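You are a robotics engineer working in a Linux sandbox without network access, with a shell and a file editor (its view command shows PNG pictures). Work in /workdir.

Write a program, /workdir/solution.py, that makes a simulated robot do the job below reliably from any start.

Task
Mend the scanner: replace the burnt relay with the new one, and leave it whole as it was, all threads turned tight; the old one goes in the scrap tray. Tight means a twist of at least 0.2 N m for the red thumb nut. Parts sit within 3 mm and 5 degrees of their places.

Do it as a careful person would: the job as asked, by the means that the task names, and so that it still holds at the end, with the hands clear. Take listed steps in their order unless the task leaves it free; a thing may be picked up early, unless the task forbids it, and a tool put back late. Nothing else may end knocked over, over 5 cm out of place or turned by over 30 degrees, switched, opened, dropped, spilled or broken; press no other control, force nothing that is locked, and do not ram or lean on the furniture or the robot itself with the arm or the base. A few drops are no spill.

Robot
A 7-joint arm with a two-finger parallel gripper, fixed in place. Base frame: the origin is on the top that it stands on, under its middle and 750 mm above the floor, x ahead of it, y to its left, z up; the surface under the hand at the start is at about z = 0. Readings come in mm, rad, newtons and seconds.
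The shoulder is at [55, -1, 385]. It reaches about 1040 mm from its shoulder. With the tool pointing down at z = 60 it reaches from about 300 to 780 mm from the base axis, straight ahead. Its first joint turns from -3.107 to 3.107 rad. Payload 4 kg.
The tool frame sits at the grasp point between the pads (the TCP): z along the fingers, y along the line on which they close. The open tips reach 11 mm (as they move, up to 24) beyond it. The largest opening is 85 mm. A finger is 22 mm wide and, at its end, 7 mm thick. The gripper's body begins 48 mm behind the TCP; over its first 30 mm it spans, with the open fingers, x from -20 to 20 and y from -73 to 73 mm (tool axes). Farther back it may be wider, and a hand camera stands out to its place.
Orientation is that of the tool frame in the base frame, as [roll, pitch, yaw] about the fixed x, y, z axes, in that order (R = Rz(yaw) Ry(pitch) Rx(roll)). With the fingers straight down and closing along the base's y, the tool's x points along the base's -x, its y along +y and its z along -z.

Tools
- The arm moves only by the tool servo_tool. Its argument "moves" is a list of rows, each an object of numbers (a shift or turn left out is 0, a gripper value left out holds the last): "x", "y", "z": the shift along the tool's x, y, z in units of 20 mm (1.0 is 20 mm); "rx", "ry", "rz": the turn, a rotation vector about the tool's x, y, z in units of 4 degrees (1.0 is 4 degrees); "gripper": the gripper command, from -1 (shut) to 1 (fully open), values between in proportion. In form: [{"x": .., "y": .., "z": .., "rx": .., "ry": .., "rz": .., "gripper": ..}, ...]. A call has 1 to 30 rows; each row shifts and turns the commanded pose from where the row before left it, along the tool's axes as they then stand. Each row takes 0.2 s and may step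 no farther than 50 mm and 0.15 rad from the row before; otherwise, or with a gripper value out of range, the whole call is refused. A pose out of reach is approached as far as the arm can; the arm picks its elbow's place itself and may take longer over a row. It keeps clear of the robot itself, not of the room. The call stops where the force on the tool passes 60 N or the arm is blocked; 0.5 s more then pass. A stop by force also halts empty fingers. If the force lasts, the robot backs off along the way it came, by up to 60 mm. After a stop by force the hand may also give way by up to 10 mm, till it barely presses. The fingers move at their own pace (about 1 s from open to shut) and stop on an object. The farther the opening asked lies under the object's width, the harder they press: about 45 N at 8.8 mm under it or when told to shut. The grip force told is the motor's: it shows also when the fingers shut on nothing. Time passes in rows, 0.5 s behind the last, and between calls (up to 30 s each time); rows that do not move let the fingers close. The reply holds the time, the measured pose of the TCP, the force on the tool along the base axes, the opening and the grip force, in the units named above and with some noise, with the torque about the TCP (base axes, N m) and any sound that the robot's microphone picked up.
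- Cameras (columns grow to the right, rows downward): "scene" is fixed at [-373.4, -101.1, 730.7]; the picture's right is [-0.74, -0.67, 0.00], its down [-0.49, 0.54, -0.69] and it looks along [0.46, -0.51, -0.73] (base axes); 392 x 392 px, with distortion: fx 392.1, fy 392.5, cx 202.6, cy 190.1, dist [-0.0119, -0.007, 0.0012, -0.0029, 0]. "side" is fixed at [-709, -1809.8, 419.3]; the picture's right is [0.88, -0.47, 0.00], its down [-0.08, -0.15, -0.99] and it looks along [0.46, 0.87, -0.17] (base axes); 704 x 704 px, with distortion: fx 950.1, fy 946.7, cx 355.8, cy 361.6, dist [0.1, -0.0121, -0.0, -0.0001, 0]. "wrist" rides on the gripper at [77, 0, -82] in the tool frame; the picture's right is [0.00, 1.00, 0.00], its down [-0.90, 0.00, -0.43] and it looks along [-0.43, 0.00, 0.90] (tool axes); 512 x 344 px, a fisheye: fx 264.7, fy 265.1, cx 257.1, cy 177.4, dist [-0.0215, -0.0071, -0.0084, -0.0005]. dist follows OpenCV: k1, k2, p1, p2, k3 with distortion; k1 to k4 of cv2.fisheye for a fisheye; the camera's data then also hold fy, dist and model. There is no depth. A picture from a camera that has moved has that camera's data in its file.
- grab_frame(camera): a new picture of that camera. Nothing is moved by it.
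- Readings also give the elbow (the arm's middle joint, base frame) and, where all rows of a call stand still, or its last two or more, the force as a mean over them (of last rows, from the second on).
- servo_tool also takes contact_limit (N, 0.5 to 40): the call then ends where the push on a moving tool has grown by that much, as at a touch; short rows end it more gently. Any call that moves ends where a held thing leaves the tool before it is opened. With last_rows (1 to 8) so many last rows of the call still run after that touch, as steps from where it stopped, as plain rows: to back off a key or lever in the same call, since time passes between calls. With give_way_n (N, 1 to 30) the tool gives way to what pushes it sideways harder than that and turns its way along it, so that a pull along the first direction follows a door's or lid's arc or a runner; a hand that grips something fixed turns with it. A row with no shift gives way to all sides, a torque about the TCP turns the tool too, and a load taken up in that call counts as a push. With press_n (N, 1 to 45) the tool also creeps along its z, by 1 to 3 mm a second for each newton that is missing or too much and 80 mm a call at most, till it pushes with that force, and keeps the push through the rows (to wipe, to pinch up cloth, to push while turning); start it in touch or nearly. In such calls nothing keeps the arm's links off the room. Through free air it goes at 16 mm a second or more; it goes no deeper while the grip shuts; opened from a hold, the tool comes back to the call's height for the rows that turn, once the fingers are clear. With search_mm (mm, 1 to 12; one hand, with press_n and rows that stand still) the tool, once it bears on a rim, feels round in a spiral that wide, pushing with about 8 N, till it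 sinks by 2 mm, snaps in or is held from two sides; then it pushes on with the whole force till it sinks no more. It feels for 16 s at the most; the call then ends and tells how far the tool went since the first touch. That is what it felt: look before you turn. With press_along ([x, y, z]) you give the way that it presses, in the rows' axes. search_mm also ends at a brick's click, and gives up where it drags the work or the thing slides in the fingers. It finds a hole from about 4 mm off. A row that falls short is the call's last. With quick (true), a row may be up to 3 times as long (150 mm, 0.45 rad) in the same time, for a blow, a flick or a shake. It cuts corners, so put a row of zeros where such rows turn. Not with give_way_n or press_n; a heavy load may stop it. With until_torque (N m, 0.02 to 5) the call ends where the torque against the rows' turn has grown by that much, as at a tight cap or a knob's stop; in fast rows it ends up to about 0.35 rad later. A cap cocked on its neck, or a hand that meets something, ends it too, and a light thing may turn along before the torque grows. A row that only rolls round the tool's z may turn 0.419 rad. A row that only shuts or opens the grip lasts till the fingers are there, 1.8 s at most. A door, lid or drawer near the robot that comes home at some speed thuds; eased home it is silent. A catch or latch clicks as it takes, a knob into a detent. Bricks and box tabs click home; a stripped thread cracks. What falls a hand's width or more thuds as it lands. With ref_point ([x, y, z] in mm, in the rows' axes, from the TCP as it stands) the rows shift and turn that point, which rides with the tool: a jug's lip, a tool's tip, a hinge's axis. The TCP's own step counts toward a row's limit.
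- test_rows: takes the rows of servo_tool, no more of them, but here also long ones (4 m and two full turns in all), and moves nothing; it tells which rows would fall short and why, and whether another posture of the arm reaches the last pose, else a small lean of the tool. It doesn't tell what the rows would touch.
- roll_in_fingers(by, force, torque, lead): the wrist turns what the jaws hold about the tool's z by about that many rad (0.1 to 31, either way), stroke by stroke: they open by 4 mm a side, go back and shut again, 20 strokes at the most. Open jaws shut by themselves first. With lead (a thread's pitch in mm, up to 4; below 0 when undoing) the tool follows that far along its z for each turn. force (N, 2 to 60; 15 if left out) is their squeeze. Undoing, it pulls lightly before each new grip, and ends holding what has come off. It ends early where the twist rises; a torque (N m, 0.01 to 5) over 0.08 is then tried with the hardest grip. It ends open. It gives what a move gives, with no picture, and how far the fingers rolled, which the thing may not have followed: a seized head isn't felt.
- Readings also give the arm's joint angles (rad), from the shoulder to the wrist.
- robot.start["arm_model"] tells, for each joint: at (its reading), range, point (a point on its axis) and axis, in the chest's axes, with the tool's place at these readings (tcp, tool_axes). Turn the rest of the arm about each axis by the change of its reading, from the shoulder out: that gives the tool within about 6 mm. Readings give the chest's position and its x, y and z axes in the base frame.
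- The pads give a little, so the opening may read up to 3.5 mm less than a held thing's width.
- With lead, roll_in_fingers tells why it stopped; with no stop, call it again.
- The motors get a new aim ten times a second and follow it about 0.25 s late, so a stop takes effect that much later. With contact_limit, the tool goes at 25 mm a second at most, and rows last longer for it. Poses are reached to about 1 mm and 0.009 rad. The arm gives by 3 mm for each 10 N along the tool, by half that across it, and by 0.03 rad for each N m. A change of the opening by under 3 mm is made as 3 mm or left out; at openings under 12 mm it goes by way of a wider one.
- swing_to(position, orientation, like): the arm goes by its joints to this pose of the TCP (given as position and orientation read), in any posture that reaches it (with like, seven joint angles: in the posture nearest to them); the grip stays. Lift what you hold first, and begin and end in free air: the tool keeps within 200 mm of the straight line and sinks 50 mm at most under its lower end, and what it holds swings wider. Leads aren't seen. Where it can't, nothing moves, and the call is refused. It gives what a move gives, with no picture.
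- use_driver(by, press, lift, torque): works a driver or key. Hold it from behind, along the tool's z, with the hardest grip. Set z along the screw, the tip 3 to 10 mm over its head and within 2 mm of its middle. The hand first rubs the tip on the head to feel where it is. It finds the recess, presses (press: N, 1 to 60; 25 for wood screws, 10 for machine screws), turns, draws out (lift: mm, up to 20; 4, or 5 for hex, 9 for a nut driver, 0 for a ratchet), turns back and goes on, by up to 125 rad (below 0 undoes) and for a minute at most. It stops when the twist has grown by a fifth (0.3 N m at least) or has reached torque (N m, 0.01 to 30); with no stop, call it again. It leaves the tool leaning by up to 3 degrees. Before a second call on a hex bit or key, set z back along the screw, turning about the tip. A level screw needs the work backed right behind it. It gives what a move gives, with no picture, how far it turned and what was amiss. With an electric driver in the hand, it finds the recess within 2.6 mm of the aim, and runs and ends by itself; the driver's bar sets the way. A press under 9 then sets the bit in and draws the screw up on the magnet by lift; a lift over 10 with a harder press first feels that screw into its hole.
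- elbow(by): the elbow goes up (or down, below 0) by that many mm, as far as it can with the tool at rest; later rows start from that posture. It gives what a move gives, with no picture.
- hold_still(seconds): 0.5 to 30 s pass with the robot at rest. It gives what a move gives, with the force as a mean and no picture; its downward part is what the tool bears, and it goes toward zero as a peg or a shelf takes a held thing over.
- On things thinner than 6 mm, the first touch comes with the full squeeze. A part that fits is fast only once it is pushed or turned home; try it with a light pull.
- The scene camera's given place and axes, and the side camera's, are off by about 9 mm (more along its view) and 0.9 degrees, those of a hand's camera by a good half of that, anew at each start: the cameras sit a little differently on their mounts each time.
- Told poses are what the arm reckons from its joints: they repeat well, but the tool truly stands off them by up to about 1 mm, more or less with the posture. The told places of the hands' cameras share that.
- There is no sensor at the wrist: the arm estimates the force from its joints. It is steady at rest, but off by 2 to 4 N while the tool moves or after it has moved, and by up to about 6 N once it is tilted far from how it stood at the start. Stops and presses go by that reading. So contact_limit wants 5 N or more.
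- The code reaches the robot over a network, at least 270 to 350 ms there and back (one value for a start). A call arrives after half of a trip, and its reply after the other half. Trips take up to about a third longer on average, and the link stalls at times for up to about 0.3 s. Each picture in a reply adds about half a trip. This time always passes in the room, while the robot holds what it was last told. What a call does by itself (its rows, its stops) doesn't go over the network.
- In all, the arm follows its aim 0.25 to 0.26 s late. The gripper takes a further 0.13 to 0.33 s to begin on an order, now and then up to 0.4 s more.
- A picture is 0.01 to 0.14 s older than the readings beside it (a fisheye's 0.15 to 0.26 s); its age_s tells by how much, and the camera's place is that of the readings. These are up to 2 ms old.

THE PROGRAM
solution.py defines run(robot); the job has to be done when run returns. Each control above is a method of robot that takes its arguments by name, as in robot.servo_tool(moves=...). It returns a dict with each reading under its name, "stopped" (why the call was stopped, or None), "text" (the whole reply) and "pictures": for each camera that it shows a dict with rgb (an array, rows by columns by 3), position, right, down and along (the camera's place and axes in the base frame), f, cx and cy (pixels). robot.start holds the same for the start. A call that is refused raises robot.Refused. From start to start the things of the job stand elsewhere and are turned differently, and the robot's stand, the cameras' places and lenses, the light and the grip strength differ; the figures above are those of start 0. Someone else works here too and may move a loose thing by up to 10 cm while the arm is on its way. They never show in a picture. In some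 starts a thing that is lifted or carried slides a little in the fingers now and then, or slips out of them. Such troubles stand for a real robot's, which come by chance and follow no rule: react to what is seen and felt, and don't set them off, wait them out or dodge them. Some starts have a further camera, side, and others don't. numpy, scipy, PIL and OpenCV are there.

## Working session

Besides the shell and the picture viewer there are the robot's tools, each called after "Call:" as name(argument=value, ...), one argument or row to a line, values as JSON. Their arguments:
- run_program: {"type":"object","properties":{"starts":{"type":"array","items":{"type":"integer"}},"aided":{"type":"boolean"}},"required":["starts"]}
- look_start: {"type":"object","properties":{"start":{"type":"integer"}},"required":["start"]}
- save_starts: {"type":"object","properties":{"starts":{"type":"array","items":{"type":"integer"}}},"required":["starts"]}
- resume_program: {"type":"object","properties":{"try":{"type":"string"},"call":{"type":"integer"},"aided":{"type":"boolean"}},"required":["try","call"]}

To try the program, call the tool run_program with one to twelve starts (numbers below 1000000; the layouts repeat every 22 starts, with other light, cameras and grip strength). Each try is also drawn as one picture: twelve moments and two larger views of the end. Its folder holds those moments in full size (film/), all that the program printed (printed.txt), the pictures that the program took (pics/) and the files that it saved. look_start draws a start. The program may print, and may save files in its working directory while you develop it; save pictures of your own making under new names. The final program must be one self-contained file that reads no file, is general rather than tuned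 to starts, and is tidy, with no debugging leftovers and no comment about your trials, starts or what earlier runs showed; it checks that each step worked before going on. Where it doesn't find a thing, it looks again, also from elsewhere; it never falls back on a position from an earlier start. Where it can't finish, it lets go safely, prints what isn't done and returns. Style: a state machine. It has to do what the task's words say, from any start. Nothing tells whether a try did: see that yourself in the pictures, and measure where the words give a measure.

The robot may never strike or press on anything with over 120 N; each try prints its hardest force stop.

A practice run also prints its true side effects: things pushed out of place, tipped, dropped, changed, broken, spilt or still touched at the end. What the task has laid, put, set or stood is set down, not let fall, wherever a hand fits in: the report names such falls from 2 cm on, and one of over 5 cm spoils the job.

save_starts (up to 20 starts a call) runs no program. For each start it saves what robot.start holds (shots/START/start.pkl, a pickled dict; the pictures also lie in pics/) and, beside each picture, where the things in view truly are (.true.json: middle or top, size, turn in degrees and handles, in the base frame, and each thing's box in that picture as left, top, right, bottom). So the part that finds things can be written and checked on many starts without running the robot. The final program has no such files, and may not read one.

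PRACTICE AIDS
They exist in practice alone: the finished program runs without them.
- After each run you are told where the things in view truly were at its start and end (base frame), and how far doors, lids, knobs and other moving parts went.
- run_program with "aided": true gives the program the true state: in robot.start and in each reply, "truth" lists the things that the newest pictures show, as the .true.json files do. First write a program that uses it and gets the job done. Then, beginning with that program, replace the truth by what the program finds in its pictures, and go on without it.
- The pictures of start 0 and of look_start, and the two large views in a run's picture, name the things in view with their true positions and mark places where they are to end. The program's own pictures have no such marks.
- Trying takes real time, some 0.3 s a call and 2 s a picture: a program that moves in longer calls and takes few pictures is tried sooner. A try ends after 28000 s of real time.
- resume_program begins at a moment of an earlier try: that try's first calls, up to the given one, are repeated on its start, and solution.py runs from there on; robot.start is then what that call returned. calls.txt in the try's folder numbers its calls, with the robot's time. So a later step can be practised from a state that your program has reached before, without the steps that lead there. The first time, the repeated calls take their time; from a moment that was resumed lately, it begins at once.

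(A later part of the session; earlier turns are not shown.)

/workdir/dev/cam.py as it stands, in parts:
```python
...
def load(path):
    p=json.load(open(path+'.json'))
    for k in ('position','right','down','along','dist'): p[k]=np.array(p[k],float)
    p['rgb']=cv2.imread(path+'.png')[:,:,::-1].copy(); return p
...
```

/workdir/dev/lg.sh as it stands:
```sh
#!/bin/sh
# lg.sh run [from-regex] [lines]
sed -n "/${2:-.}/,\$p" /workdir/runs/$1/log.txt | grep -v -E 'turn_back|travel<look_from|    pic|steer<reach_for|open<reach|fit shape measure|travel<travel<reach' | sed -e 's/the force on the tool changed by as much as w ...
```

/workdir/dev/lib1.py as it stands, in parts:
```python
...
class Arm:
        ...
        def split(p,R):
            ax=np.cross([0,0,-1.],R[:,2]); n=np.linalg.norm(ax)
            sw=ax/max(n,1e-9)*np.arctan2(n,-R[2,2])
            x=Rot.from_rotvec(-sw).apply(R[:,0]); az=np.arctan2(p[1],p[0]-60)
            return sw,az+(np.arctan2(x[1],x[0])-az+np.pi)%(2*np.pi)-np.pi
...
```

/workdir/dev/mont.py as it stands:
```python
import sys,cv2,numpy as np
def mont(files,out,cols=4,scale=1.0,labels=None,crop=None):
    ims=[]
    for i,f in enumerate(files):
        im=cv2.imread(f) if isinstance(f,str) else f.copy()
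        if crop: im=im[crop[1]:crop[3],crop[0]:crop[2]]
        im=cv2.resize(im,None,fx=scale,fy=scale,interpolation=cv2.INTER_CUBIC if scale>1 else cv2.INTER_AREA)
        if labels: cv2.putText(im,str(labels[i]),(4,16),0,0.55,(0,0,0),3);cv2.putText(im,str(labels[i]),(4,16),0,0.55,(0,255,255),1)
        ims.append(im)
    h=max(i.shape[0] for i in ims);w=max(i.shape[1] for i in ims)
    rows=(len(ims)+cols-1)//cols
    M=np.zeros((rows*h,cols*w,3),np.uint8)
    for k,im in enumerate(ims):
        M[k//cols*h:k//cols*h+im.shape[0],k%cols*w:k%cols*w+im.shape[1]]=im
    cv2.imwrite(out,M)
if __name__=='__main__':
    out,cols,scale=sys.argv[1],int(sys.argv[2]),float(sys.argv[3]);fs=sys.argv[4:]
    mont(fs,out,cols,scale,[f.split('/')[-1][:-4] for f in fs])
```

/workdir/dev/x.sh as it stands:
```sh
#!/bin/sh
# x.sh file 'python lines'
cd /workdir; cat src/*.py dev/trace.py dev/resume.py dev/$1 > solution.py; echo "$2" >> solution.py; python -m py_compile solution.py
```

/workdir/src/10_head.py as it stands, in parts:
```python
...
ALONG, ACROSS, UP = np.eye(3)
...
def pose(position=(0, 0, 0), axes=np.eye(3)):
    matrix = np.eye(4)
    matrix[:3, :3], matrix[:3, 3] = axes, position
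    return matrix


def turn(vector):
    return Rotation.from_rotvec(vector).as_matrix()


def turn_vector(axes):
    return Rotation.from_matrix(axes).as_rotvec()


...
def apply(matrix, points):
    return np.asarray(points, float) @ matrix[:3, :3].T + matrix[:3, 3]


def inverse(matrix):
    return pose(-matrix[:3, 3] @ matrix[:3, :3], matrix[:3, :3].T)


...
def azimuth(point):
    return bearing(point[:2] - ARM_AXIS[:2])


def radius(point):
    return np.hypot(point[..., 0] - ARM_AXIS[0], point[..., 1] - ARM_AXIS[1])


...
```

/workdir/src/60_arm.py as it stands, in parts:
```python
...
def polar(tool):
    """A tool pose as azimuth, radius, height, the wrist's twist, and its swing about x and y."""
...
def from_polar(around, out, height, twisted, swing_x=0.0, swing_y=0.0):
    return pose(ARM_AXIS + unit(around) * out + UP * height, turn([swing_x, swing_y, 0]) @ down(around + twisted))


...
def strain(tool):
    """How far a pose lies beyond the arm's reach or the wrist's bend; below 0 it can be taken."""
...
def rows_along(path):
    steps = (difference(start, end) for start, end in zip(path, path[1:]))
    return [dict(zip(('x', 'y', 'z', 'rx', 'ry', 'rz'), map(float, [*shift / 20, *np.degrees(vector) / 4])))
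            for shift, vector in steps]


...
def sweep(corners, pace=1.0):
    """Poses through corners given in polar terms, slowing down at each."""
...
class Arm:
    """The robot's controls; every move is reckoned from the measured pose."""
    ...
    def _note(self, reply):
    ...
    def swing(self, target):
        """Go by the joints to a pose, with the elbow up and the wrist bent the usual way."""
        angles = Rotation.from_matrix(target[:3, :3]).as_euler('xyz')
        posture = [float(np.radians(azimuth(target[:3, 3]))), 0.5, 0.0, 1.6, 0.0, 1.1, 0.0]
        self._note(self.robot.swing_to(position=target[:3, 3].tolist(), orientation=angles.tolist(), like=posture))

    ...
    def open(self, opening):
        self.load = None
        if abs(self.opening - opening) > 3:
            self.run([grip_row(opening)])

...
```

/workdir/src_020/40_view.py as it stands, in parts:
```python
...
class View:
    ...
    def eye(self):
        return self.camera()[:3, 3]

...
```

View /workdir/runs/025_start17/film.png

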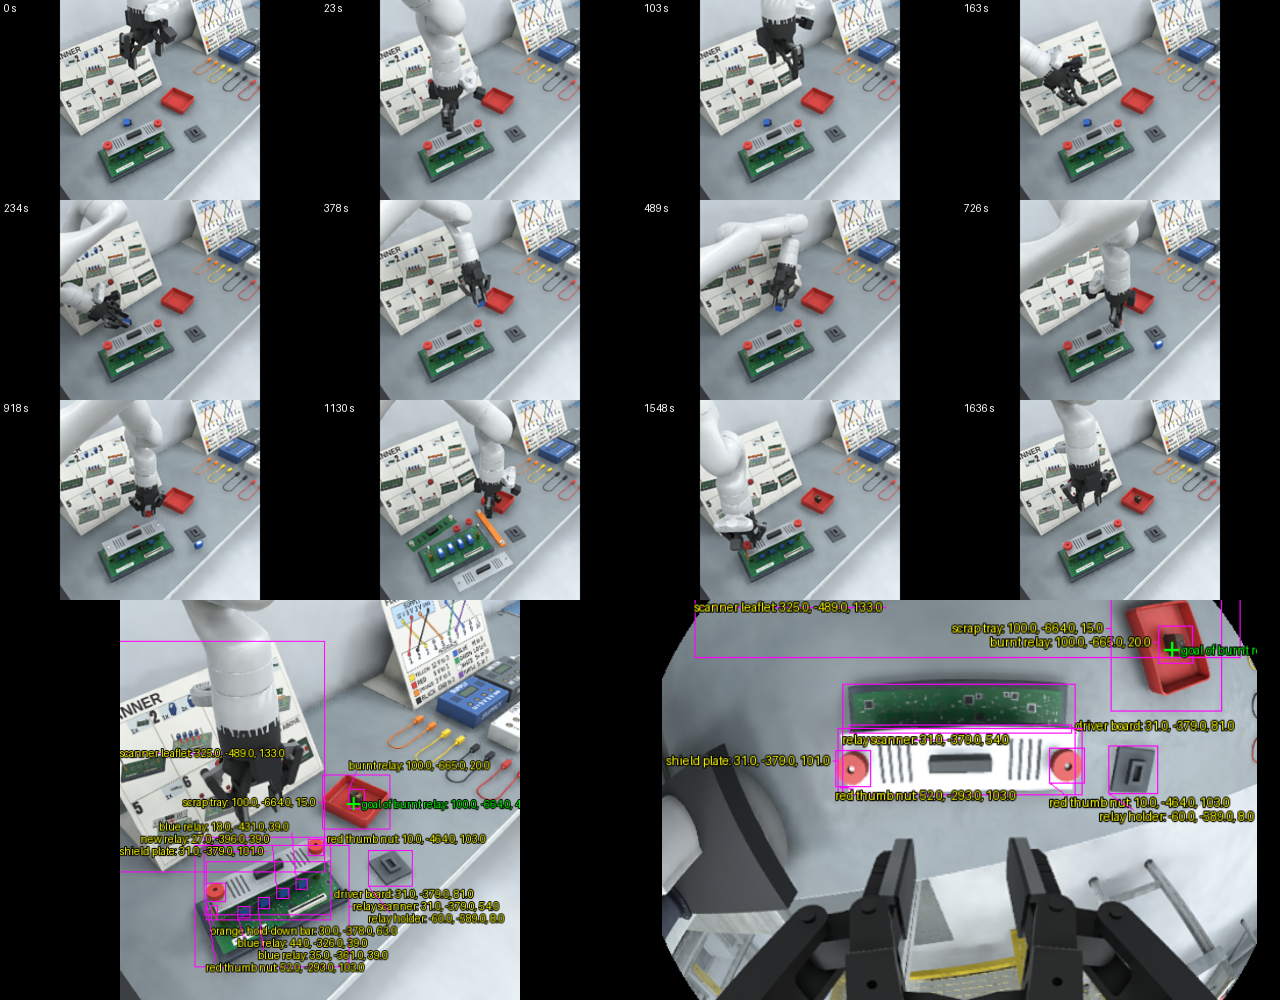

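```bash
cd /workdir && sed -n 20,26p runs/025_start17/calls.txt | cut -c1-400; ls runs/025_start17 runs/025_start17/film; python - <<'EOF'
import pickle
d=pickle.load(open('/workdir/shots/17/start.pkl','rb'))
print(d['arm_model']); print(d['joint angles'],d['elbow'],d['position']); print(d['text'][:1500])
for k,p in d['pictures'].items(): print(k,p['position'])
EOF
dev/lg.sh 020_start17 '== ' 22 200
```

```text
20 56.8 s servo_tool
21 57.2 s grab_frame
22 87.7 s test_rows
23 92.0 s servo_tool
24 93.8 s servo_tool
25 95.1 s servo_tool
26 96.6 s servo_tool
runs/025_start17:
calls.txt
film
film.png
log.txt
pics
printed.txt
solution.py
states.pkl

runs/025_start17/film:
00_0s.png
01_23s.png
02_103s.png
03_163s.png
04_234s.png
05_378s.png
06_489s.png
07_726s.png
08_918s.png
09_1130s.png
10_1548s.png
11_1636s.png
{'at': [-1.56137, 0.40195, 0.06946, 1.53938, -0.02862, 1.20288, -1.50517], 'range': [[-3.05433, 3.05433], [-2.19911, 2.19911], [-3.05433, 3.05433], [0.03491, 2.53073], [-3.05433, 3.05433], [-2.04204, 2.04204], [-3.05433, 3.05433]], 'point': [[60.0, 0.0, -128.3], [54.6, -0.1, 0.0], [49.0, -82.4, 193.7], [56.2, -165.0, 387.1], [49.9, -359.3, 311.7], [43.7, -457.9, 273.4], [43.8, -457.7, 105.9]], 'axis': [[0.0, 0.0, 1.0], [1.0, 0.0095, 0.0], [-0.0037, 0.3911, -0.9203], [0.9982, -0.0544, -0.0271], [0.0605, 0.9305, 0.3612], [0.9979, -0.0647, -0.0004], [0.0003, -0.0016, 1.0]], 'slides': [False, False, False, False, False, False, False], 'tcp': [43.8, -457.4, -36.1], 'tool_axes': [[-1.0, -0.0009, 0.0003], [-0.0009, 1.0, 0.0016], [-0.0003, 0.0016, -1.0]]}
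[-1.562, 0.401, 0.07, 1.539, -0.028, 1.203, -1.504] [55.9, -165.0, 772.0] [43.7, -457.3, 348.7]
time: 0.0
position: [43.7, -457.3, 348.7]
orientation: [3.14, 0.0, -3.14]
wrist_force: [0.0, 0.0, 0.0]
torque: [0.0, 0.0, 0.0]
opening: 85.1
grip_force: 0.0
joint angles: [-1.562, 0.401, 0.07, 1.539, -0.028, 1.203, -1.504]
elbow: [55.9, -165.0, 772.0]
chest position: [0.1, -0.1, 384.7]
chest axes: [[1.0, 0.0, 0.0], [0.0, 1.0, 0.0], [0.0, 0.0, 1.0]]
scene [-369.2 -113.9  707.5]
wrist [ -33.3 -457.4  431.5]
side [ -623.9 -1322.5   493.6]
== stand_relay new relay
 45 look_from<look_closely<find [ 159.5 -435.9 106. ] tw50 ln0.2 F[0.7, -0.5, 1.7] Tz0.03 op85.1 g0.1 q3=-0.84 
 50 look_from<look_closely<find [ 158.2 -435.9 105.7] tw-50 ln0.2 F[-0.7, 0.5, 1.6] Tz-0.01 op85.1 g0.0 q3=-0.428 
 locate GOOD_RELAY spot<look_closely<find q0.91 at [ 147.57 -451.78 9.13 124.21 88.23 -179.82]
 56 look_from<look_closely<find [ 101.5 -518.8 88.3] tw43 ln0.1 F[0.8, 0.3, 2.9] Tz0.13 op85.1 g0.0 q3=-0.789 
 60 look_from<look_closely<find [ 214.1 -352.9 86.2] tw43 ln0.0 F[0.6, -0.9, 2.0] Tz0.03 op85.1 g0.2 q3=-0.771 
 locate GOOD_RELAY spot<look_closely<find q0.89 at [ 147.63 -451.86 9.16 149.7 89.65 -154.31]
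 can_follow stand_relay True
 73 reach_for<stand_relay [ 163.9 -428.4 77. ] tw-47 ln45.7 F[1.0, 1.6, 1.0] Tz0.04 op85.1 g0.0 q3=-0.545 
 fit GOOD_RELAY make_sure_of<reach_for<stand_relay q0.96 d[ 0. 0.08 -0.24 0.16 -0. 0. ] at [ 147.43 -452.02 9.16 149.7 89.65 -154.48]
 78 feel<lower<reach_for [ 163. -428.4 30. ] tw-47 ln45.2 F[0.8, 0.5, 1.9] Tz-0.06 op42.0 g0.0 q3=-0.642 
 fit GOOD_RELAY make_sure_of<reach_for<stand_relay q0.85 d[ 0. -0.03 -0.38 0.19 -0. 0. ] at [ 147.45 -452.2 9.16 149.7 89.65 -154.5 ]
 82 take<stand_relay [ 164.3 -428.5 26.5] tw-48 ln45.2 F[1.1, 1.1, 1.7] Tz-0.01 op27.9 g47.1 q3=-0.653 
 84 feel<draw_up<stand_relay [ 163.8 -428.4 46.3] tw-48 ln45.2 F[-0.3, 0.0, 0.2] Tz-0.08 op27.9 g46.7 q3=-0.675 
 91 set_down<leave_on_bench<stand_relay [-124.9 -544.9 73.6] tw-86 ln45.2 F[-0.8, -0.7, -0.3] Tz0.19 op27.9 g46.5 q3=-1.316 
 fit GOOD_RELAY measure_in_hand<set_down<leave_on_bench q0.84 d[ 1.13 -0.7 1.13 0.07 0.08 -0.01] at [-106.84 -549.67 46.17 0.22 -0.03 -14.98]
 in hand new relay ok=True q0.91 d[-3.28 -0.72 2.2 ] [-0.16 -1.21 0.08] now [ 4.63 -0.2 34.78] at [-104.19 -550.39 45.81 0.33 -1.32 -14.92]
 98 feel<lower<set_down [-127.2 -543.5 29. ] tw-86 ln43.9 F[0.4, -0.8, 1.1] Tz0.23 op27.9 g46.9 q3=-1.292 stopped in row 11: TOUCH row's line, as far along as the tool got
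 100 open<let_go<leave_on_bench [-127.2 -543.6 28.9] tw-86 ln43.9 F[0.1, -1.3, -0.1] Tz0.22 op42.8 g0.1 q3=-1.292 
 101 leave_on_bench<stand_relay [-127.7 -543.2 73.5] tw-86 ln43.8 F[0.4, 0.0, -1.3] Tz-0.03 op42.8 g0.0 q3=-1.295 
== stand_relay new relay
 106 look_from<look_closely<find [-106.7 -548.8 121.3] tw-50 ln0.3 F[1.2, 1.3, -0.1] Tz-0.11 op42.8 g0.1 q3=-1.107 
```

```bash
cd /workdir && python - <<'EOF'
from PIL import Image
import glob,os
fs=sorted(glob.glob('runs/025_start17/film/*'))
print(fs)
ims=[Image.open(f).convert('RGB') for f in ['shots/17/pics/000_scene.png']+[f for f in glob.glob('shots/17/pics/*side.png')]+fs[3:5]]
ims=[i.resize((int(i.width*520/i.height),520)) for i in ims]
W=sum(i.width for i in ims); o=Image.new('RGB',(W,520)); x=0
for i in ims: o.paste(i,(x,0)); x+=i.width
o.save('/tmp/a.png')
EOF
```

```text
['runs/025_start17/film/00_0s.png', 'runs/025_start17/film/01_23s.png', 'runs/025_start17/film/02_103s.png', 'runs/025_start17/film/03_163s.png', 'runs/025_start17/film/04_234s.png', 'runs/025_start17/film/05_378s.png', 'runs/025_start17/film/06_489s.png', 'runs/025_start17/film/07_726s.png', 'runs/025_start17/film/08_918s.png', 'runs/025_start17/film/09_1130s.png', 'runs/025_start17/film/10_1548s.png', 'runs/025_start17/film/11_1636s.png']
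```

View /tmp/a.png

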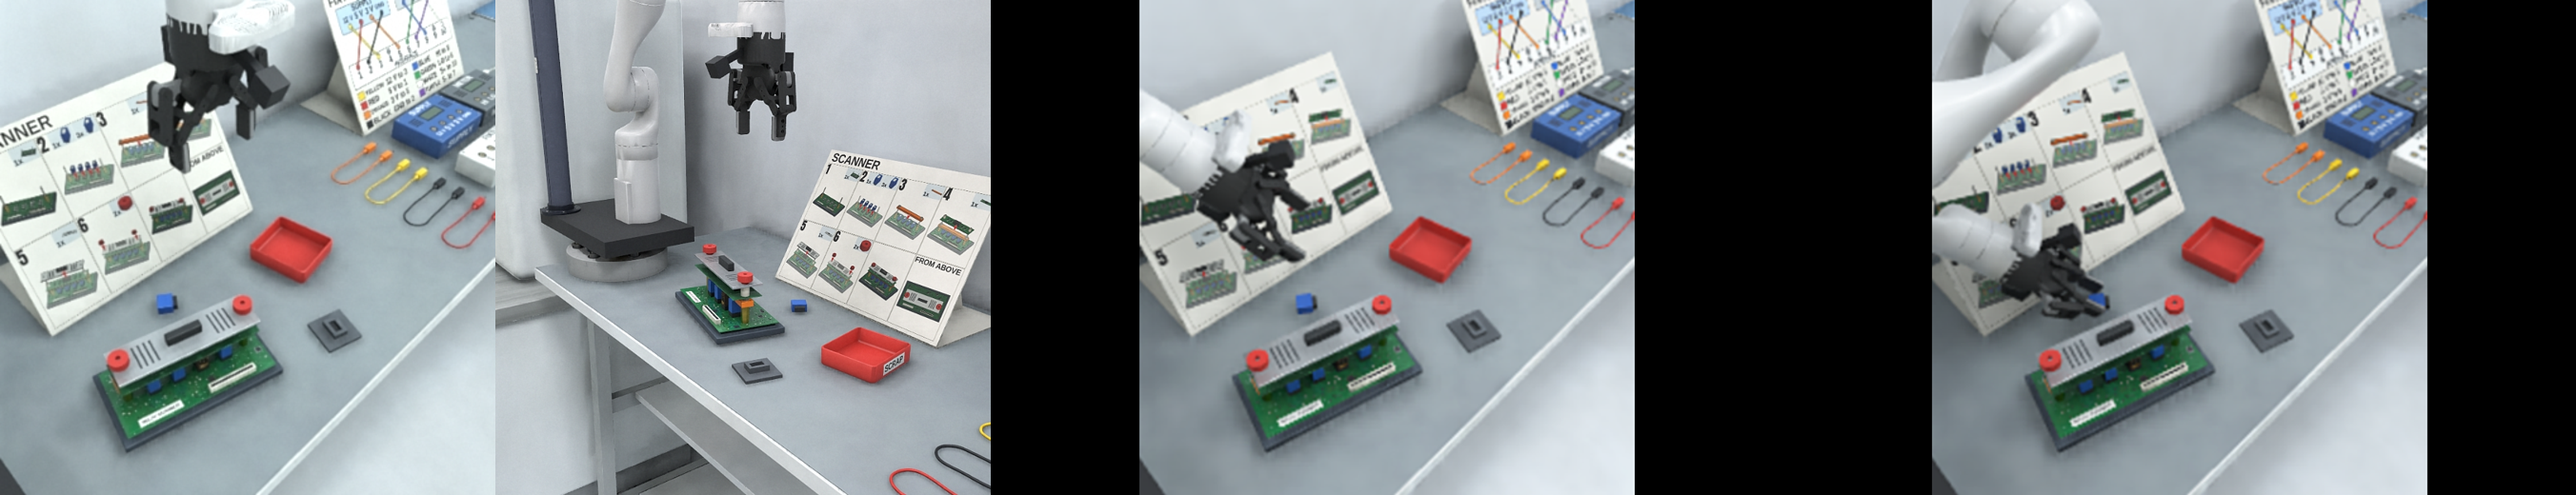

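```bash
cd /workdir && cat > dev/x_ik.py <<'EOF'

def run(robot):
    arm = Arm(robot); rng = np.random.default_rng(1); data = []
    def go(path):
        for k in range(0, len(path) - 1, 30):
            before = dict(arm.reply); rows = rows_along(path[k:k + 31]); start = arm.tool
            arm.run(rows)
            data.append((start, rows, before['joint angles'], arm.reply['joint angles'], arm.reply['elbow'], arm.tool, arm.reply['text']))
        _pickle.dump((robot.start['arm_model'], robot.start['chest position'], data), open('ik.pkl', 'wb'))
    for n in range(60):
        ln = 0 if n % 3 == 0 else rng.uniform(0.2, 0.95); a = rng.uniform(0, 6.28)
        goal = np.array([rng.uniform(-160, -125), rng.uniform(330, 620), rng.uniform(160, 260), rng.uniform(-130, 130), ln * np.cos(a), ln * np.sin(a)])
        if strain(from_polar(*goal)) > 0: continue
        go(sweep([polar(arm.tool), goal]))
        if n % 5 == 4:
            b = arm.reply; arm._note(robot.elbow(by=300)); print(n, b['joint angles'], b['elbow'], '->', arm.reply['joint angles'], arm.reply['elbow'], arm.reply['time'] - b['time'])
        if arm.reply['joint angles'][5] < -0.1 or abs(arm.reply['joint angles'][4]) > 2.3:
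            arm.swing(from_polar(-140, 430, 340, 0))
EOF
dev/x.sh x_ik.py ''
```

```text
(no output)
```

Call:
run_program(
  starts=[17],
)

```text
start 17: the program ran to its end; ended at 285 s after 72 calls; force stops 0; side effects: none; picture: runs/026_start17/film.png
truly, at the start (base frame, mm): relay scanner middle [31.0, -379.0, 54.0], turned -104.0 degrees; orange hold-down bar middle [31.0, -379.0, 63.0], turned -104.0 degrees; driver board middle [31.0, -379.0, 81.0], turned -104.0 degrees; shield plate middle [31.0, -379.0, 101.0], turned -104.0 degrees; blue relay middle [44.0, -326.0, 39.0], turned -104.0 degrees; blue relay middle [35.0, -361.0, 39.0], turned -104.0 degrees; new relay middle [156.0, -440.0, 8.0], turned -124.0 degrees; blue relay middle [18.0, -431.0, 39.0], turned -104.0 degrees; red thumb nut middle [52.0, -293.0, 103.0], turned -104.0 degrees; red thumb nut middle [10.0, -464.0, 103.0], turned -104.0 degrees; burnt relay middle [27.0, -396.0, 39.0], turned -104.0 degrees; scrap tray top [100.0, -663.0, 4.0], turned 11.0 degrees; scanner leaflet middle [324.0, -488.0, 133.0], turned -90.0 degrees; relay holder middle [-60.0, -589.0, 8.0], turned -105.0 degrees; scrap tray middle [100.0, -663.0, 15.0], turned 11.0 degrees
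truly, at the end (base frame, mm): relay scanner middle [31.0, -379.0, 54.0], turned -104.0 degrees; orange hold-down bar middle [31.0, -379.0, 63.0], turned -104.0 degrees; driver board middle [31.0, -379.0, 81.0], turned -104.0 degrees; shield plate middle [31.0, -379.0, 101.0], turned -104.0 degrees; blue relay middle [44.0, -326.0, 39.0], turned -104.0 degrees; blue relay middle [35.0, -361.0, 39.0], turned -104.0 degrees; new relay middle [156.0, -440.0, 8.0], turned -124.0 degrees; blue relay middle [18.0, -431.0, 39.0], turned -104.0 degrees; red thumb nut middle [52.0, -293.0, 103.0], turned -104.0 degrees; red thumb nut middle [10.0, -464.0, 103.0], turned -104.0 degrees; burnt relay middle [27.0, -396.0, 39.0], turned -104.0 degrees; scrap tray top [100.0, -663.0, 4.0], turned 11.0 degrees; relay holder middle [-60.0, -589.0, 8.0], turned -105.0 degrees
4 [-1.995, 1.155, 0.318, 0.686, -0.028, 1.827, -1.005] [-103.8, -349.1, 553.0] -> [-1.997, 1.154, 0.318, 0.688, -0.028, 1.826, -1.005] [-104.9, -348.9, 553.0] 1.1999999999999993
9 [-2.215, 0.976, 0.916, 1.395, -0.789, 1.166, -1.351] [-157.0, -276.0, 616.9] -> [-2.454, 0.843, 0.41, 1.384, -0.36, 0.993, -1.641] [-187.9, -196.0, 662.8] 2.1000000000000014
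14 [-3.028, 0.759, -0.058, 1.408, -0.443, 1.278, 1.934] [-228.1, -27.1, 690.0] -> [-3.028, 0.759, -0.058, 1.407, -0.443, 1.279, 1.934] [-228.1, -27.1, 690.0] 1.2000000000000028
19 [-1.906, 0.864, 0.885, 1.796, -0.41, 0.951, -0.822] [-54.0, -302.0, 655.2] -> [-2.253, 0.714, 0.302, 1.782, 0.098, 0.887, -1.307] [-118.9, -211.1, 702.0] 2.1999999999999886
24 [-1.593, 1.082, 1.353, 1.515, -1.066, 1.403, -1.138] [41.2, -374.1, 576.9] -> [-2.072, 0.719, 0.278, 1.492, -0.225, 0.96, -1.733] [-79.0, -241.2, 699.9] 3.0999999999999943
29 [-2.267, 0.714, 0.297, 1.897, 0.778, -0.016, 1.314] [-122.1, -209.0, 702.0] -> [-2.274, 0.712, 0.29, 1.897, 0.784, -0.019, 1.319] [-122.9, -206.9, 701.9] 1.200000000000017
34 [-2.698, 0.918, 0.304, 1.243, -0.3, 1.494, 0.166] [-245.1, -139.0, 639.0] -> [-2.698, 0.918, 0.302, 1.243, -0.298, 1.494, 0.166] [-245.1, -139.0, 639.0] 1.200000000000017
39 [-2.751, 0.674, -0.073, 1.716, 0.059, 0.747, 0.942] [-185.2, -95.0, 714.1] -> [-2.751, 0.675, -0.073, 1.716, 0.061, 0.749, 0.941] [-185.0, -95.0, 713.0] 1.3000000000000114
44 [-2.92, 0.833, 0.36, 1.477, -0.742, 1.477, -0.787] [-246.1, -63.2, 667.0] -> [-3.019, 0.817, 0.185, 1.471, -0.648, 1.414, -0.864] [-245.8, -31.8, 672.0] 1.700000000000017
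49 [-1.932, 0.827, 0.565, 1.883, 0.452, 0.613, -0.164] [-56.0, -290.2, 666.9] -> [-2.112, 0.778, 0.29, 1.874, 0.737, 0.714, -0.415] [-97.9, -251.0, 683.0] 1.8999999999999773
54 [-2.295, 0.881, 0.417, 1.354, -0.389, 0.986, -0.23] [-161.1, -240.8, 650.1] -> [-2.391, 0.864, 0.236, 1.349, -0.227, 0.956, -0.353] [-178.3, -214.9, 656.9] 1.6000000000000227
59 [-2.368, 0.616, 0.089, 1.655, -0.15, 1.278, 1.691] [-118.0, -166.2, 728.2] -> [-2.368, 0.618, 0.091, 1.655, -0.152, 1.278, 1.689] [-118.1, -167.0, 727.9] 1.2000000000000455
```

```bash
cd /workdir && cat > /tmp/ik.py <<'EOF'
exec(open('/workdir/dev/vis.py').read())
from scipy.optimize import least_squares
model,chest,data=pickle.load(open('runs/026_start17/ik.pkl','rb'))
P=np.array(model['point'])+chest; A=np.array(model['axis']); A/=np.linalg.norm(A,axis=1,keepdims=True); AT=np.array(model['at'])
T0=pose(np.array(model['tcp'])+chest,np.array(model['tool_axes']).T)
def fk(q):
    M=np.eye(4); ps=[];ax=[]
    for p,a,d in zip(P,A,q-AT):
        ps.append(apply(M,p)); ax.append(M[:3,:3]@a); R=turn(a*d); M=M@pose(p-R@p,R)
    return M@T0,np.array(ps),np.array(ax)
def track(q,path,w=np.ones(7),sub=2,damp=1e-3):
    q=np.array(q); out=[]
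    for t in path:
        for _ in range(sub):
            T,ps,ax=fk(q); J=np.vstack([np.cross(ax,T[:3,3]-ps).T/1000,ax.T])*w
            e=np.concatenate([(t[:3,3]-T[:3,3])/1000,turn_vector(t[:3,:3]@T[:3,:3].T)])
            q=q+w*(J.T@np.linalg.solve(J@J.T+damp**2*np.eye(6),e))
        out.append(q)
    return out
def path_of(start,rows):
    out=[start]
    for r in rows: out.append(out[-1]@pose([r['x']*20,r['y']*20,r['z']*20],turn(np.radians([r['rx']*4,r['ry']*4,r['rz']*4]))))
    return out
if __name__=='__main__':
  for start,rows,q0,q1,el,T,text in data:
    q=track(q0,path_of(start,rows))[-1]; F,ps,_=fk(np.array(q1))
    print(f'{len(rows):2d} fk{np.linalg.norm(F[:3,3]-T[:3,3]):4.1f} q3 {q0[2]:5.2f}->{q1[2]:5.2f} pred {q[2]:5.2f} | q5 {q1[4]:5.2f} {q[4]:5.2f} q6 {q0[5]:5.2f}->{q1[5]:5.2f} q7 {q0[6]:5.2f}->{q1[6]:5.2f} elbow err {np.linalg.norm(fk(q)[1][3]-ps[3]):4.0f}', 'short' if 'short' in text else '')
EOF
python /tmp/ik.py
```

```text
10 fk 0.5 q3  0.07-> 0.16 pred  0.14 | q5 -0.08 -0.07 q6  1.20-> 0.82 q7 -1.50->-0.78 elbow err    2 
18 fk 0.4 q3  0.16->-0.26 pred -0.25 | q5  0.15  0.14 q6  0.82-> 1.57 q7 -0.78-> 1.07 elbow err    1 
29 fk 0.7 q3 -0.26-> 0.31 pred  0.28 | q5 -0.59 -0.59 q6  1.57->-0.31 q7  1.07->-1.27 elbow err    7 
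11 fk 0.3 q3  0.09-> 0.36 pred  0.38 | q5 -0.21 -0.22 q6  1.14-> 0.81 q7  0.04->-0.79 elbow err    2 
10 fk 0.6 q3  0.36-> 0.32 pred  0.30 | q5 -0.03 -0.02 q6  0.81-> 1.83 q7 -0.79->-1.00 elbow err    4 
18 fk 0.5 q3  0.32->-0.24 pred -0.21 | q5  0.33  0.31 q6  1.83-> 1.08 q7 -1.00-> 0.85 elbow err    4 
13 fk 0.2 q3 -0.24->-0.02 pred -0.03 | q5  0.01  0.02 q6  1.08-> 0.64 q7  0.85->-0.19 elbow err    2 
16 fk 0.6 q3 -0.02->-0.62 pred -0.61 | q5  0.25  0.24 q6  0.64-> 0.87 q7 -0.19-> 1.43 elbow err    2 
11 fk 0.7 q3 -0.62->-0.34 pred -1.00 | q5 -1.04 -0.21 q6  0.87-> 0.50 q7  1.43-> 2.21 elbow err  116 
29 fk 0.8 q3 -0.34-> 0.92 pred  0.85 | q5 -0.79 -0.74 q6  0.50-> 1.17 q7  2.21->-1.35 elbow err   15 
28 fk 0.4 q3  0.41->-0.60 pred -0.59 | q5 -0.02 -0.03 q6  0.99-> 1.22 q7 -1.64-> 0.82 elbow err    2 
16 fk 0.5 q3 -0.60->-0.75 pred -0.75 | q5  0.56  0.56 q6  1.22-> 0.77 q7  0.82-> 1.25 elbow err    1 
12 fk 0.6 q3 -0.75->-0.10 pred -0.77 | q5 -0.41  0.11 q6  0.77-> 1.24 q7  1.25-> 1.92 elbow err  134 
 6 fk 0.2 q3 -0.10->-0.06 pred -0.16 | q5 -0.44 -0.45 q6  1.24-> 1.28 q7  1.92-> 1.93 elbow err  228 
20 fk 1.0 q3 -0.06-> 0.70 pred  0.60 | q5 -0.53 -0.44 q6  1.28-> 0.73 q7  1.93->-0.29 elbow err   19 
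 9 fk 0.6 q3  0.70-> 1.11 pred  1.10 | q5 -0.26 -0.24 q6  0.73-> 0.22 q7 -0.29->-0.62 elbow err    2 
10 fk 0.5 q3  1.11-> 0.37 pred  0.34 | q5 -0.54 -0.52 q6  0.22-> 1.23 q7 -0.62-> 0.15 elbow err    5 
 9 fk 0.7 q3  0.37-> 0.34 pred  0.33 | q5 -0.29 -0.28 q6  1.23-> 1.02 q7  0.15-> 0.41 elbow err    2 
16 fk 0.4 q3  0.34-> 0.89 pred  0.89 | q5 -0.41 -0.42 q6  1.02-> 0.95 q7  0.41->-0.82 elbow err    2 
22 fk 0.4 q3  0.30->-0.07 pred -0.51 | q5 -0.28 -0.02 q6  0.89-> 1.58 q7 -1.31-> 0.95 elbow err   93 
15 fk 0.7 q3 -0.07-> 0.37 pred  0.35 | q5 -0.29 -0.27 q6  1.58-> 1.12 q7  0.95->-0.40 elbow err    2 
10 fk 0.8 q3  0.37-> 1.06 pred -0.92 | q5 -1.86 -0.73 q6  1.12-> 0.89 q7 -0.40-> 1.20 elbow err  331 
25 fk 0.3 q3  1.06-> 0.66 pred  0.68 | q5 -0.98 -1.00 q6  0.89-> 1.13 q7  1.20-> 2.06 elbow err    3 
28 fk 0.5 q3  0.66-> 1.35 pred  1.35 | q5 -1.07 -1.06 q6  1.13-> 1.40 q7  2.06->-1.14 elbow err    1 
10 fk 0.7 q3  0.28-> 0.70 pred  0.70 | q5  0.38  0.40 q6  0.96-> 0.26 q7 -1.73->-1.50 elbow err    1 
10 fk 0.3 q3  0.70->-0.05 pred -0.67 | q5 -0.79 -0.24 q6  0.26-> 0.94 q7 -1.50->-0.09 elbow err  154 
10 fk 0.8 q3 -0.05-> 0.34 pred  0.26 | q5 -0.29 -0.23 q6  0.94-> 0.93 q7 -0.09->-0.26 elbow err   13 
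27 fk 0.2 q3  0.34-> 0.30 pred  0.31 | q5  0.78  0.78 q6  0.93->-0.02 q7 -0.26-> 1.31 elbow err    2 
26 fk 0.7 q3  0.29-> 0.35 pred  0.34 | q5 -0.28 -0.28 q6 -0.02-> 0.92 q7  1.32->-0.32 elbow err    3 
29 fk 0.2 q3  0.35-> 0.07 pred  0.07 | q5  0.99  0.98 q6  0.92-> 0.61 q7 -0.32-> 0.90 elbow err    2 
18 fk 0.7 q3  0.07-> 0.04 pred  0.05 | q5 -0.03 -0.03 q6  0.61-> 0.97 q7  0.90-> 0.62 elbow err    1 
14 fk 0.2 q3  0.04-> 0.30 pred  0.31 | q5 -0.30 -0.30 q6  0.97-> 1.49 q7  0.62-> 0.17 elbow err    1 
14 fk 0.6 q3  0.30-> 0.34 pred  0.33 | q5  0.18  0.20 q6  1.49-> 0.60 q7  0.17-> 0.21 elbow err    2 
11 fk 0.9 q3  0.34->-0.15 pred -0.13 | q5  0.13  0.12 q6  0.60-> 0.84 q7  0.21-> 1.18 elbow err    2 
12 fk 0.2 q3 -0.15-> 0.31 pred  0.29 | q5  0.12  0.13 q6  0.84-> 1.23 q7  1.18->-0.04 elbow err    3 
20 fk 0.5 q3  0.31-> 0.94 pred  0.94 | q5 -0.18 -0.19 q6  1.23-> 1.32 q7 -0.04->-1.54 elbow err    2 
25 fk 0.6 q3  0.94->-0.07 pred -0.06 | q5  0.06  0.05 q6  1.32-> 0.75 q7 -1.54-> 0.94 elbow err    4 
12 fk 0.9 q3 -0.07-> 0.67 pred  0.65 | q5  0.13  0.15 q6  0.75-> 0.36 q7  0.94->-0.20 elbow err    3 
20 fk 0.5 q3  0.67-> 0.88 pred  0.88 | q5 -0.64 -0.65 q6  0.36-> 0.76 q7 -0.20->-1.19 elbow err    1 
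29 fk 0.4 q3  0.88-> 0.80 pred  0.81 | q5  0.14  0.14 q6  0.76->-0.41 q7 -1.19-> 0.60 elbow err    2 
21 fk 0.7 q3  0.07-> 0.36 pred  0.34 | q5 -0.74 -0.73 q6  1.14-> 1.48 q7  0.03->-0.79 elbow err    4 
16 fk 0.1 q3  0.18-> 0.36 pred  0.15 | q5 -0.31 -0.13 q6  1.41-> 0.57 q7 -0.86->-0.07 elbow err   31 
16 fk 0.4 q3  0.36-> 0.86 pred  0.88 | q5 -0.31 -0.32 q6  0.57-> 1.43 q7 -0.07->-1.63 elbow err    6 
17 fk 0.3 q3  0.86-> 0.34 pred  0.34 | q5 -0.11 -0.11 q6  1.43-> 1.03 q7 -1.63->-0.46 elbow err    3 
22 fk 0.8 q3  0.34->-0.41 pred -0.42 | q5  0.40  0.40 q6  1.03-> 0.73 q7 -0.46-> 1.59 elbow err    0 
20 fk 0.7 q3 -0.41-> 0.56 pred  0.58 | q5  0.45  0.44 q6  0.73-> 0.61 q7  1.59->-0.16 elbow err    4 
 9 fk 0.2 q3  0.29->-0.03 pred -0.05 | q5  0.45  0.47 q6  0.71-> 1.86 q7 -0.41-> 0.56 elbow err    4 
14 fk 0.8 q3 -0.03->-0.36 pred -0.47 | q5  0.38  0.49 q6  1.86-> 0.50 q7  0.56-> 1.72 elbow err   18 
30 fk 0.4 q3 -0.36-> 0.72 pred  0.69 | q5 -0.27 -0.25 q6  0.50-> 1.82 q7  1.72->-1.31 elbow err    5 
 2 fk 0.7 q3  0.72-> 0.74 pred  0.75 | q5 -0.29 -0.29 q6  1.82-> 1.92 q7 -1.31->-1.45 elbow err    2 
24 fk 0.5 q3  0.74->-0.15 pred -0.13 | q5 -0.50 -0.51 q6  1.92-> 0.70 q7 -1.45-> 0.98 elbow err    2 
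12 fk 0.7 q3 -0.15-> 0.42 pred  0.41 | q5 -0.39 -0.38 q6  0.70-> 0.99 q7  0.98->-0.23 elbow err    1 
14 fk 0.5 q3  0.24-> 0.04 pred -0.32 | q5 -0.54 -0.34 q6  0.96-> 1.32 q7 -0.35-> 1.28 elbow err   61 
21 fk 0.4 q3  0.04-> 0.34 pred  0.26 | q5  0.51  0.58 q6  1.32-> 0.82 q7  1.28-> 1.39 elbow err   17 
30 fk 0.4 q3  0.34-> 1.09 pred  1.10 | q5 -0.60 -0.61 q6  0.82-> 0.83 q7  1.39->-0.82 elbow err    4 
 6 fk 0.6 q3  1.09-> 1.23 pred  1.23 | q5 -0.76 -0.75 q6  0.83-> 0.93 q7 -0.82->-1.24 elbow err    1 
11 fk 0.6 q3  1.23-> 0.99 pred  1.00 | q5 -0.46 -0.46 q6  0.93-> 1.06 q7 -1.24->-0.72 elbow err    1 
26 fk 0.7 q3  0.99-> 0.09 pred  0.07 | q5 -0.15 -0.14 q6  1.06-> 1.28 q7 -0.72-> 1.69 elbow err    3 
```

```bash
cd /workdir && cat > /tmp/ik2.py <<'EOF'
exec(open('/tmp/ik.py').read().split("if __name__")[0])
rec=pickle.load(open('runs/025_start17/states.pkl','rb'))
K={n:p for n,p,w in rec[0][3]}
print('leaflet',vec(K['leaflet']))
d=np.array([0.56,0.83,0])
for pos,tw,ln,q3 in (([149.7,-428.1,110.9],-66,35.8,0.833),([139.4,-432.2,112.7],-54,41.2,0.681),([163.4,-427.7,26.5],-49,44.9,-0.712)):
    pos=np.array(pos); sw=np.cross(-UP,-d)*np.radians(ln)
    T=from_polar(azimuth(pos),radius(pos),pos[2],tw,sw[0],sw[1])
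    for q6 in (-0.5,0.5):
      for q5 in (-1,1):
        def res(q):
            F=fk(q)[0]; return np.concatenate([(F[:3,3]-T[:3,3])/300,turn_vector(F[:3,:3]@T[:3,:3].T),[q[2]-q3]])
        r=least_squares(res,[-1,0.6,q3,2,q5,q6,0]); F,ps,ax=fk(r.x)
        print(f'{r.cost:.4f}',r.x,'elbow',ps[3],'j5',ps[4],'wrist',ps[5],'in leaflet',apply(inverse(K['leaflet']),ps[[3,5]]).ravel())
EOF
python /tmp/ik2.py; python - <<'EOF'
from PIL import Image
Image.open('/workdir/shots/17/pics/000_side.png').resize((1056,1056),Image.LANCZOS).save('/tmp/a.png')
EOF
```

```text
leaflet [ 228.35 -487.04    0.      0.      0.    -90.05]
0.0000 [-0.39  0.99  0.83  2.25 -2.56  0.12  0.9 ] elbow [ 385.27 -141.62  611.39] j5 [ 297.73 -230.82  444.49] wrist [ 251.16 -277.83  361.72] in leaflet [-345.56  156.6   611.39 -209.23   22.62  361.72]
0.0000 [-0.39  0.99  0.83  2.25 -8.84  0.12  7.19] elbow [ 385.27 -141.62  611.39] j5 [ 297.73 -230.82  444.49] wrist [ 251.16 -277.83  361.72] in leaflet [-345.56  156.6   611.39 -209.23   22.62  361.72]
0.0000 [-0.39  0.99  0.83  2.25 -2.56  0.12  0.9 ] elbow [ 385.27 -141.62  611.39] j5 [ 297.73 -230.82  444.49] wrist [ 251.16 -277.83  361.72] in leaflet [-345.56  156.6   611.39 -209.23   22.62  361.72]
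0.0000 [-0.39  0.99  0.83  2.25  0.59 -0.12 -2.24] elbow [ 384.76 -142.01  611.88] j5 [ 297.44 -231.33  444.92] wrist [ 251.   -278.04  361.92] in leaflet [-345.17  156.09  611.88 -209.02   22.46  361.92]
0.0000 [-0.45  0.98  0.68  2.28 -0.71 -0.23 -0.8 ] elbow [ 372.95 -159.05  617.07] j5 [ 294.99 -226.85  435.95] wrist [ 253.42 -263.04  345.45] in leaflet [-328.12  144.3   617.07 -224.02   24.86  345.45]
0.0000 [-0.45  0.98  0.68  2.28 -0.71 -0.23 -0.8 ] elbow [ 372.95 -159.05  617.07] j5 [ 294.99 -226.85  435.95] wrist [ 253.42 -263.04  345.45] in leaflet [-328.12  144.3   617.07 -224.02   24.86  345.45]
0.0000 [-0.45  0.98  0.68  2.28 -0.71 -0.23 -0.8 ] elbow [ 372.95 -159.05  617.07] j5 [ 294.99 -226.85  435.95] wrist [ 253.42 -263.04  345.45] in leaflet [-328.12  144.3   617.07 -224.02   24.86  345.45]
0.0000 [-0.45  0.98  0.68  2.27  2.43  0.23 -3.94] elbow [ 373.36 -158.69  616.76] j5 [ 295.58 -226.79  435.69] wrist [ 253.72 -263.16  345.4 ] in leaflet [-328.48  144.71  616.76 -223.9    25.16  345.4 ]
0.0000 [-1.37  1.37 -0.71  2.13 -1.12 -1.53  0.08] elbow [ 135.61 -404.89  471.83] j5 [ 236.5  -299.14  323.12] wrist [ 285.66 -246.36  245.5 ] in leaflet [ -82.07  -92.82  471.83 -240.73   57.09  245.5 ]
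0.0000 [-1.37  1.37 -0.71  2.13 -1.12 -1.53  0.08] elbow [ 135.61 -404.89  471.83] j5 [ 236.5  -299.14  323.12] wrist [ 285.66 -246.36  245.5 ] in leaflet [ -82.07  -92.82  471.83 -240.73   57.09  245.5 ]
0.0000 [-1.37  1.37 -0.71  2.13 -1.12 -1.53  0.08] elbow [ 135.61 -404.89  471.83] j5 [ 236.5  -299.14  323.12] wrist [ 285.66 -246.36  245.5 ] in leaflet [ -82.07  -92.82  471.83 -240.73   57.09  245.5 ]
0.0000 [-1.37  1.37 -0.71  2.13  2.02  1.53 -3.06] elbow [ 135.9  -404.74  472.28] j5 [ 236.96 -299.4   323.39] wrist [ 285.84 -246.61  245.6 ] in leaflet [ -82.22  -92.53  472.28 -240.48   57.27  245.6 ]
```

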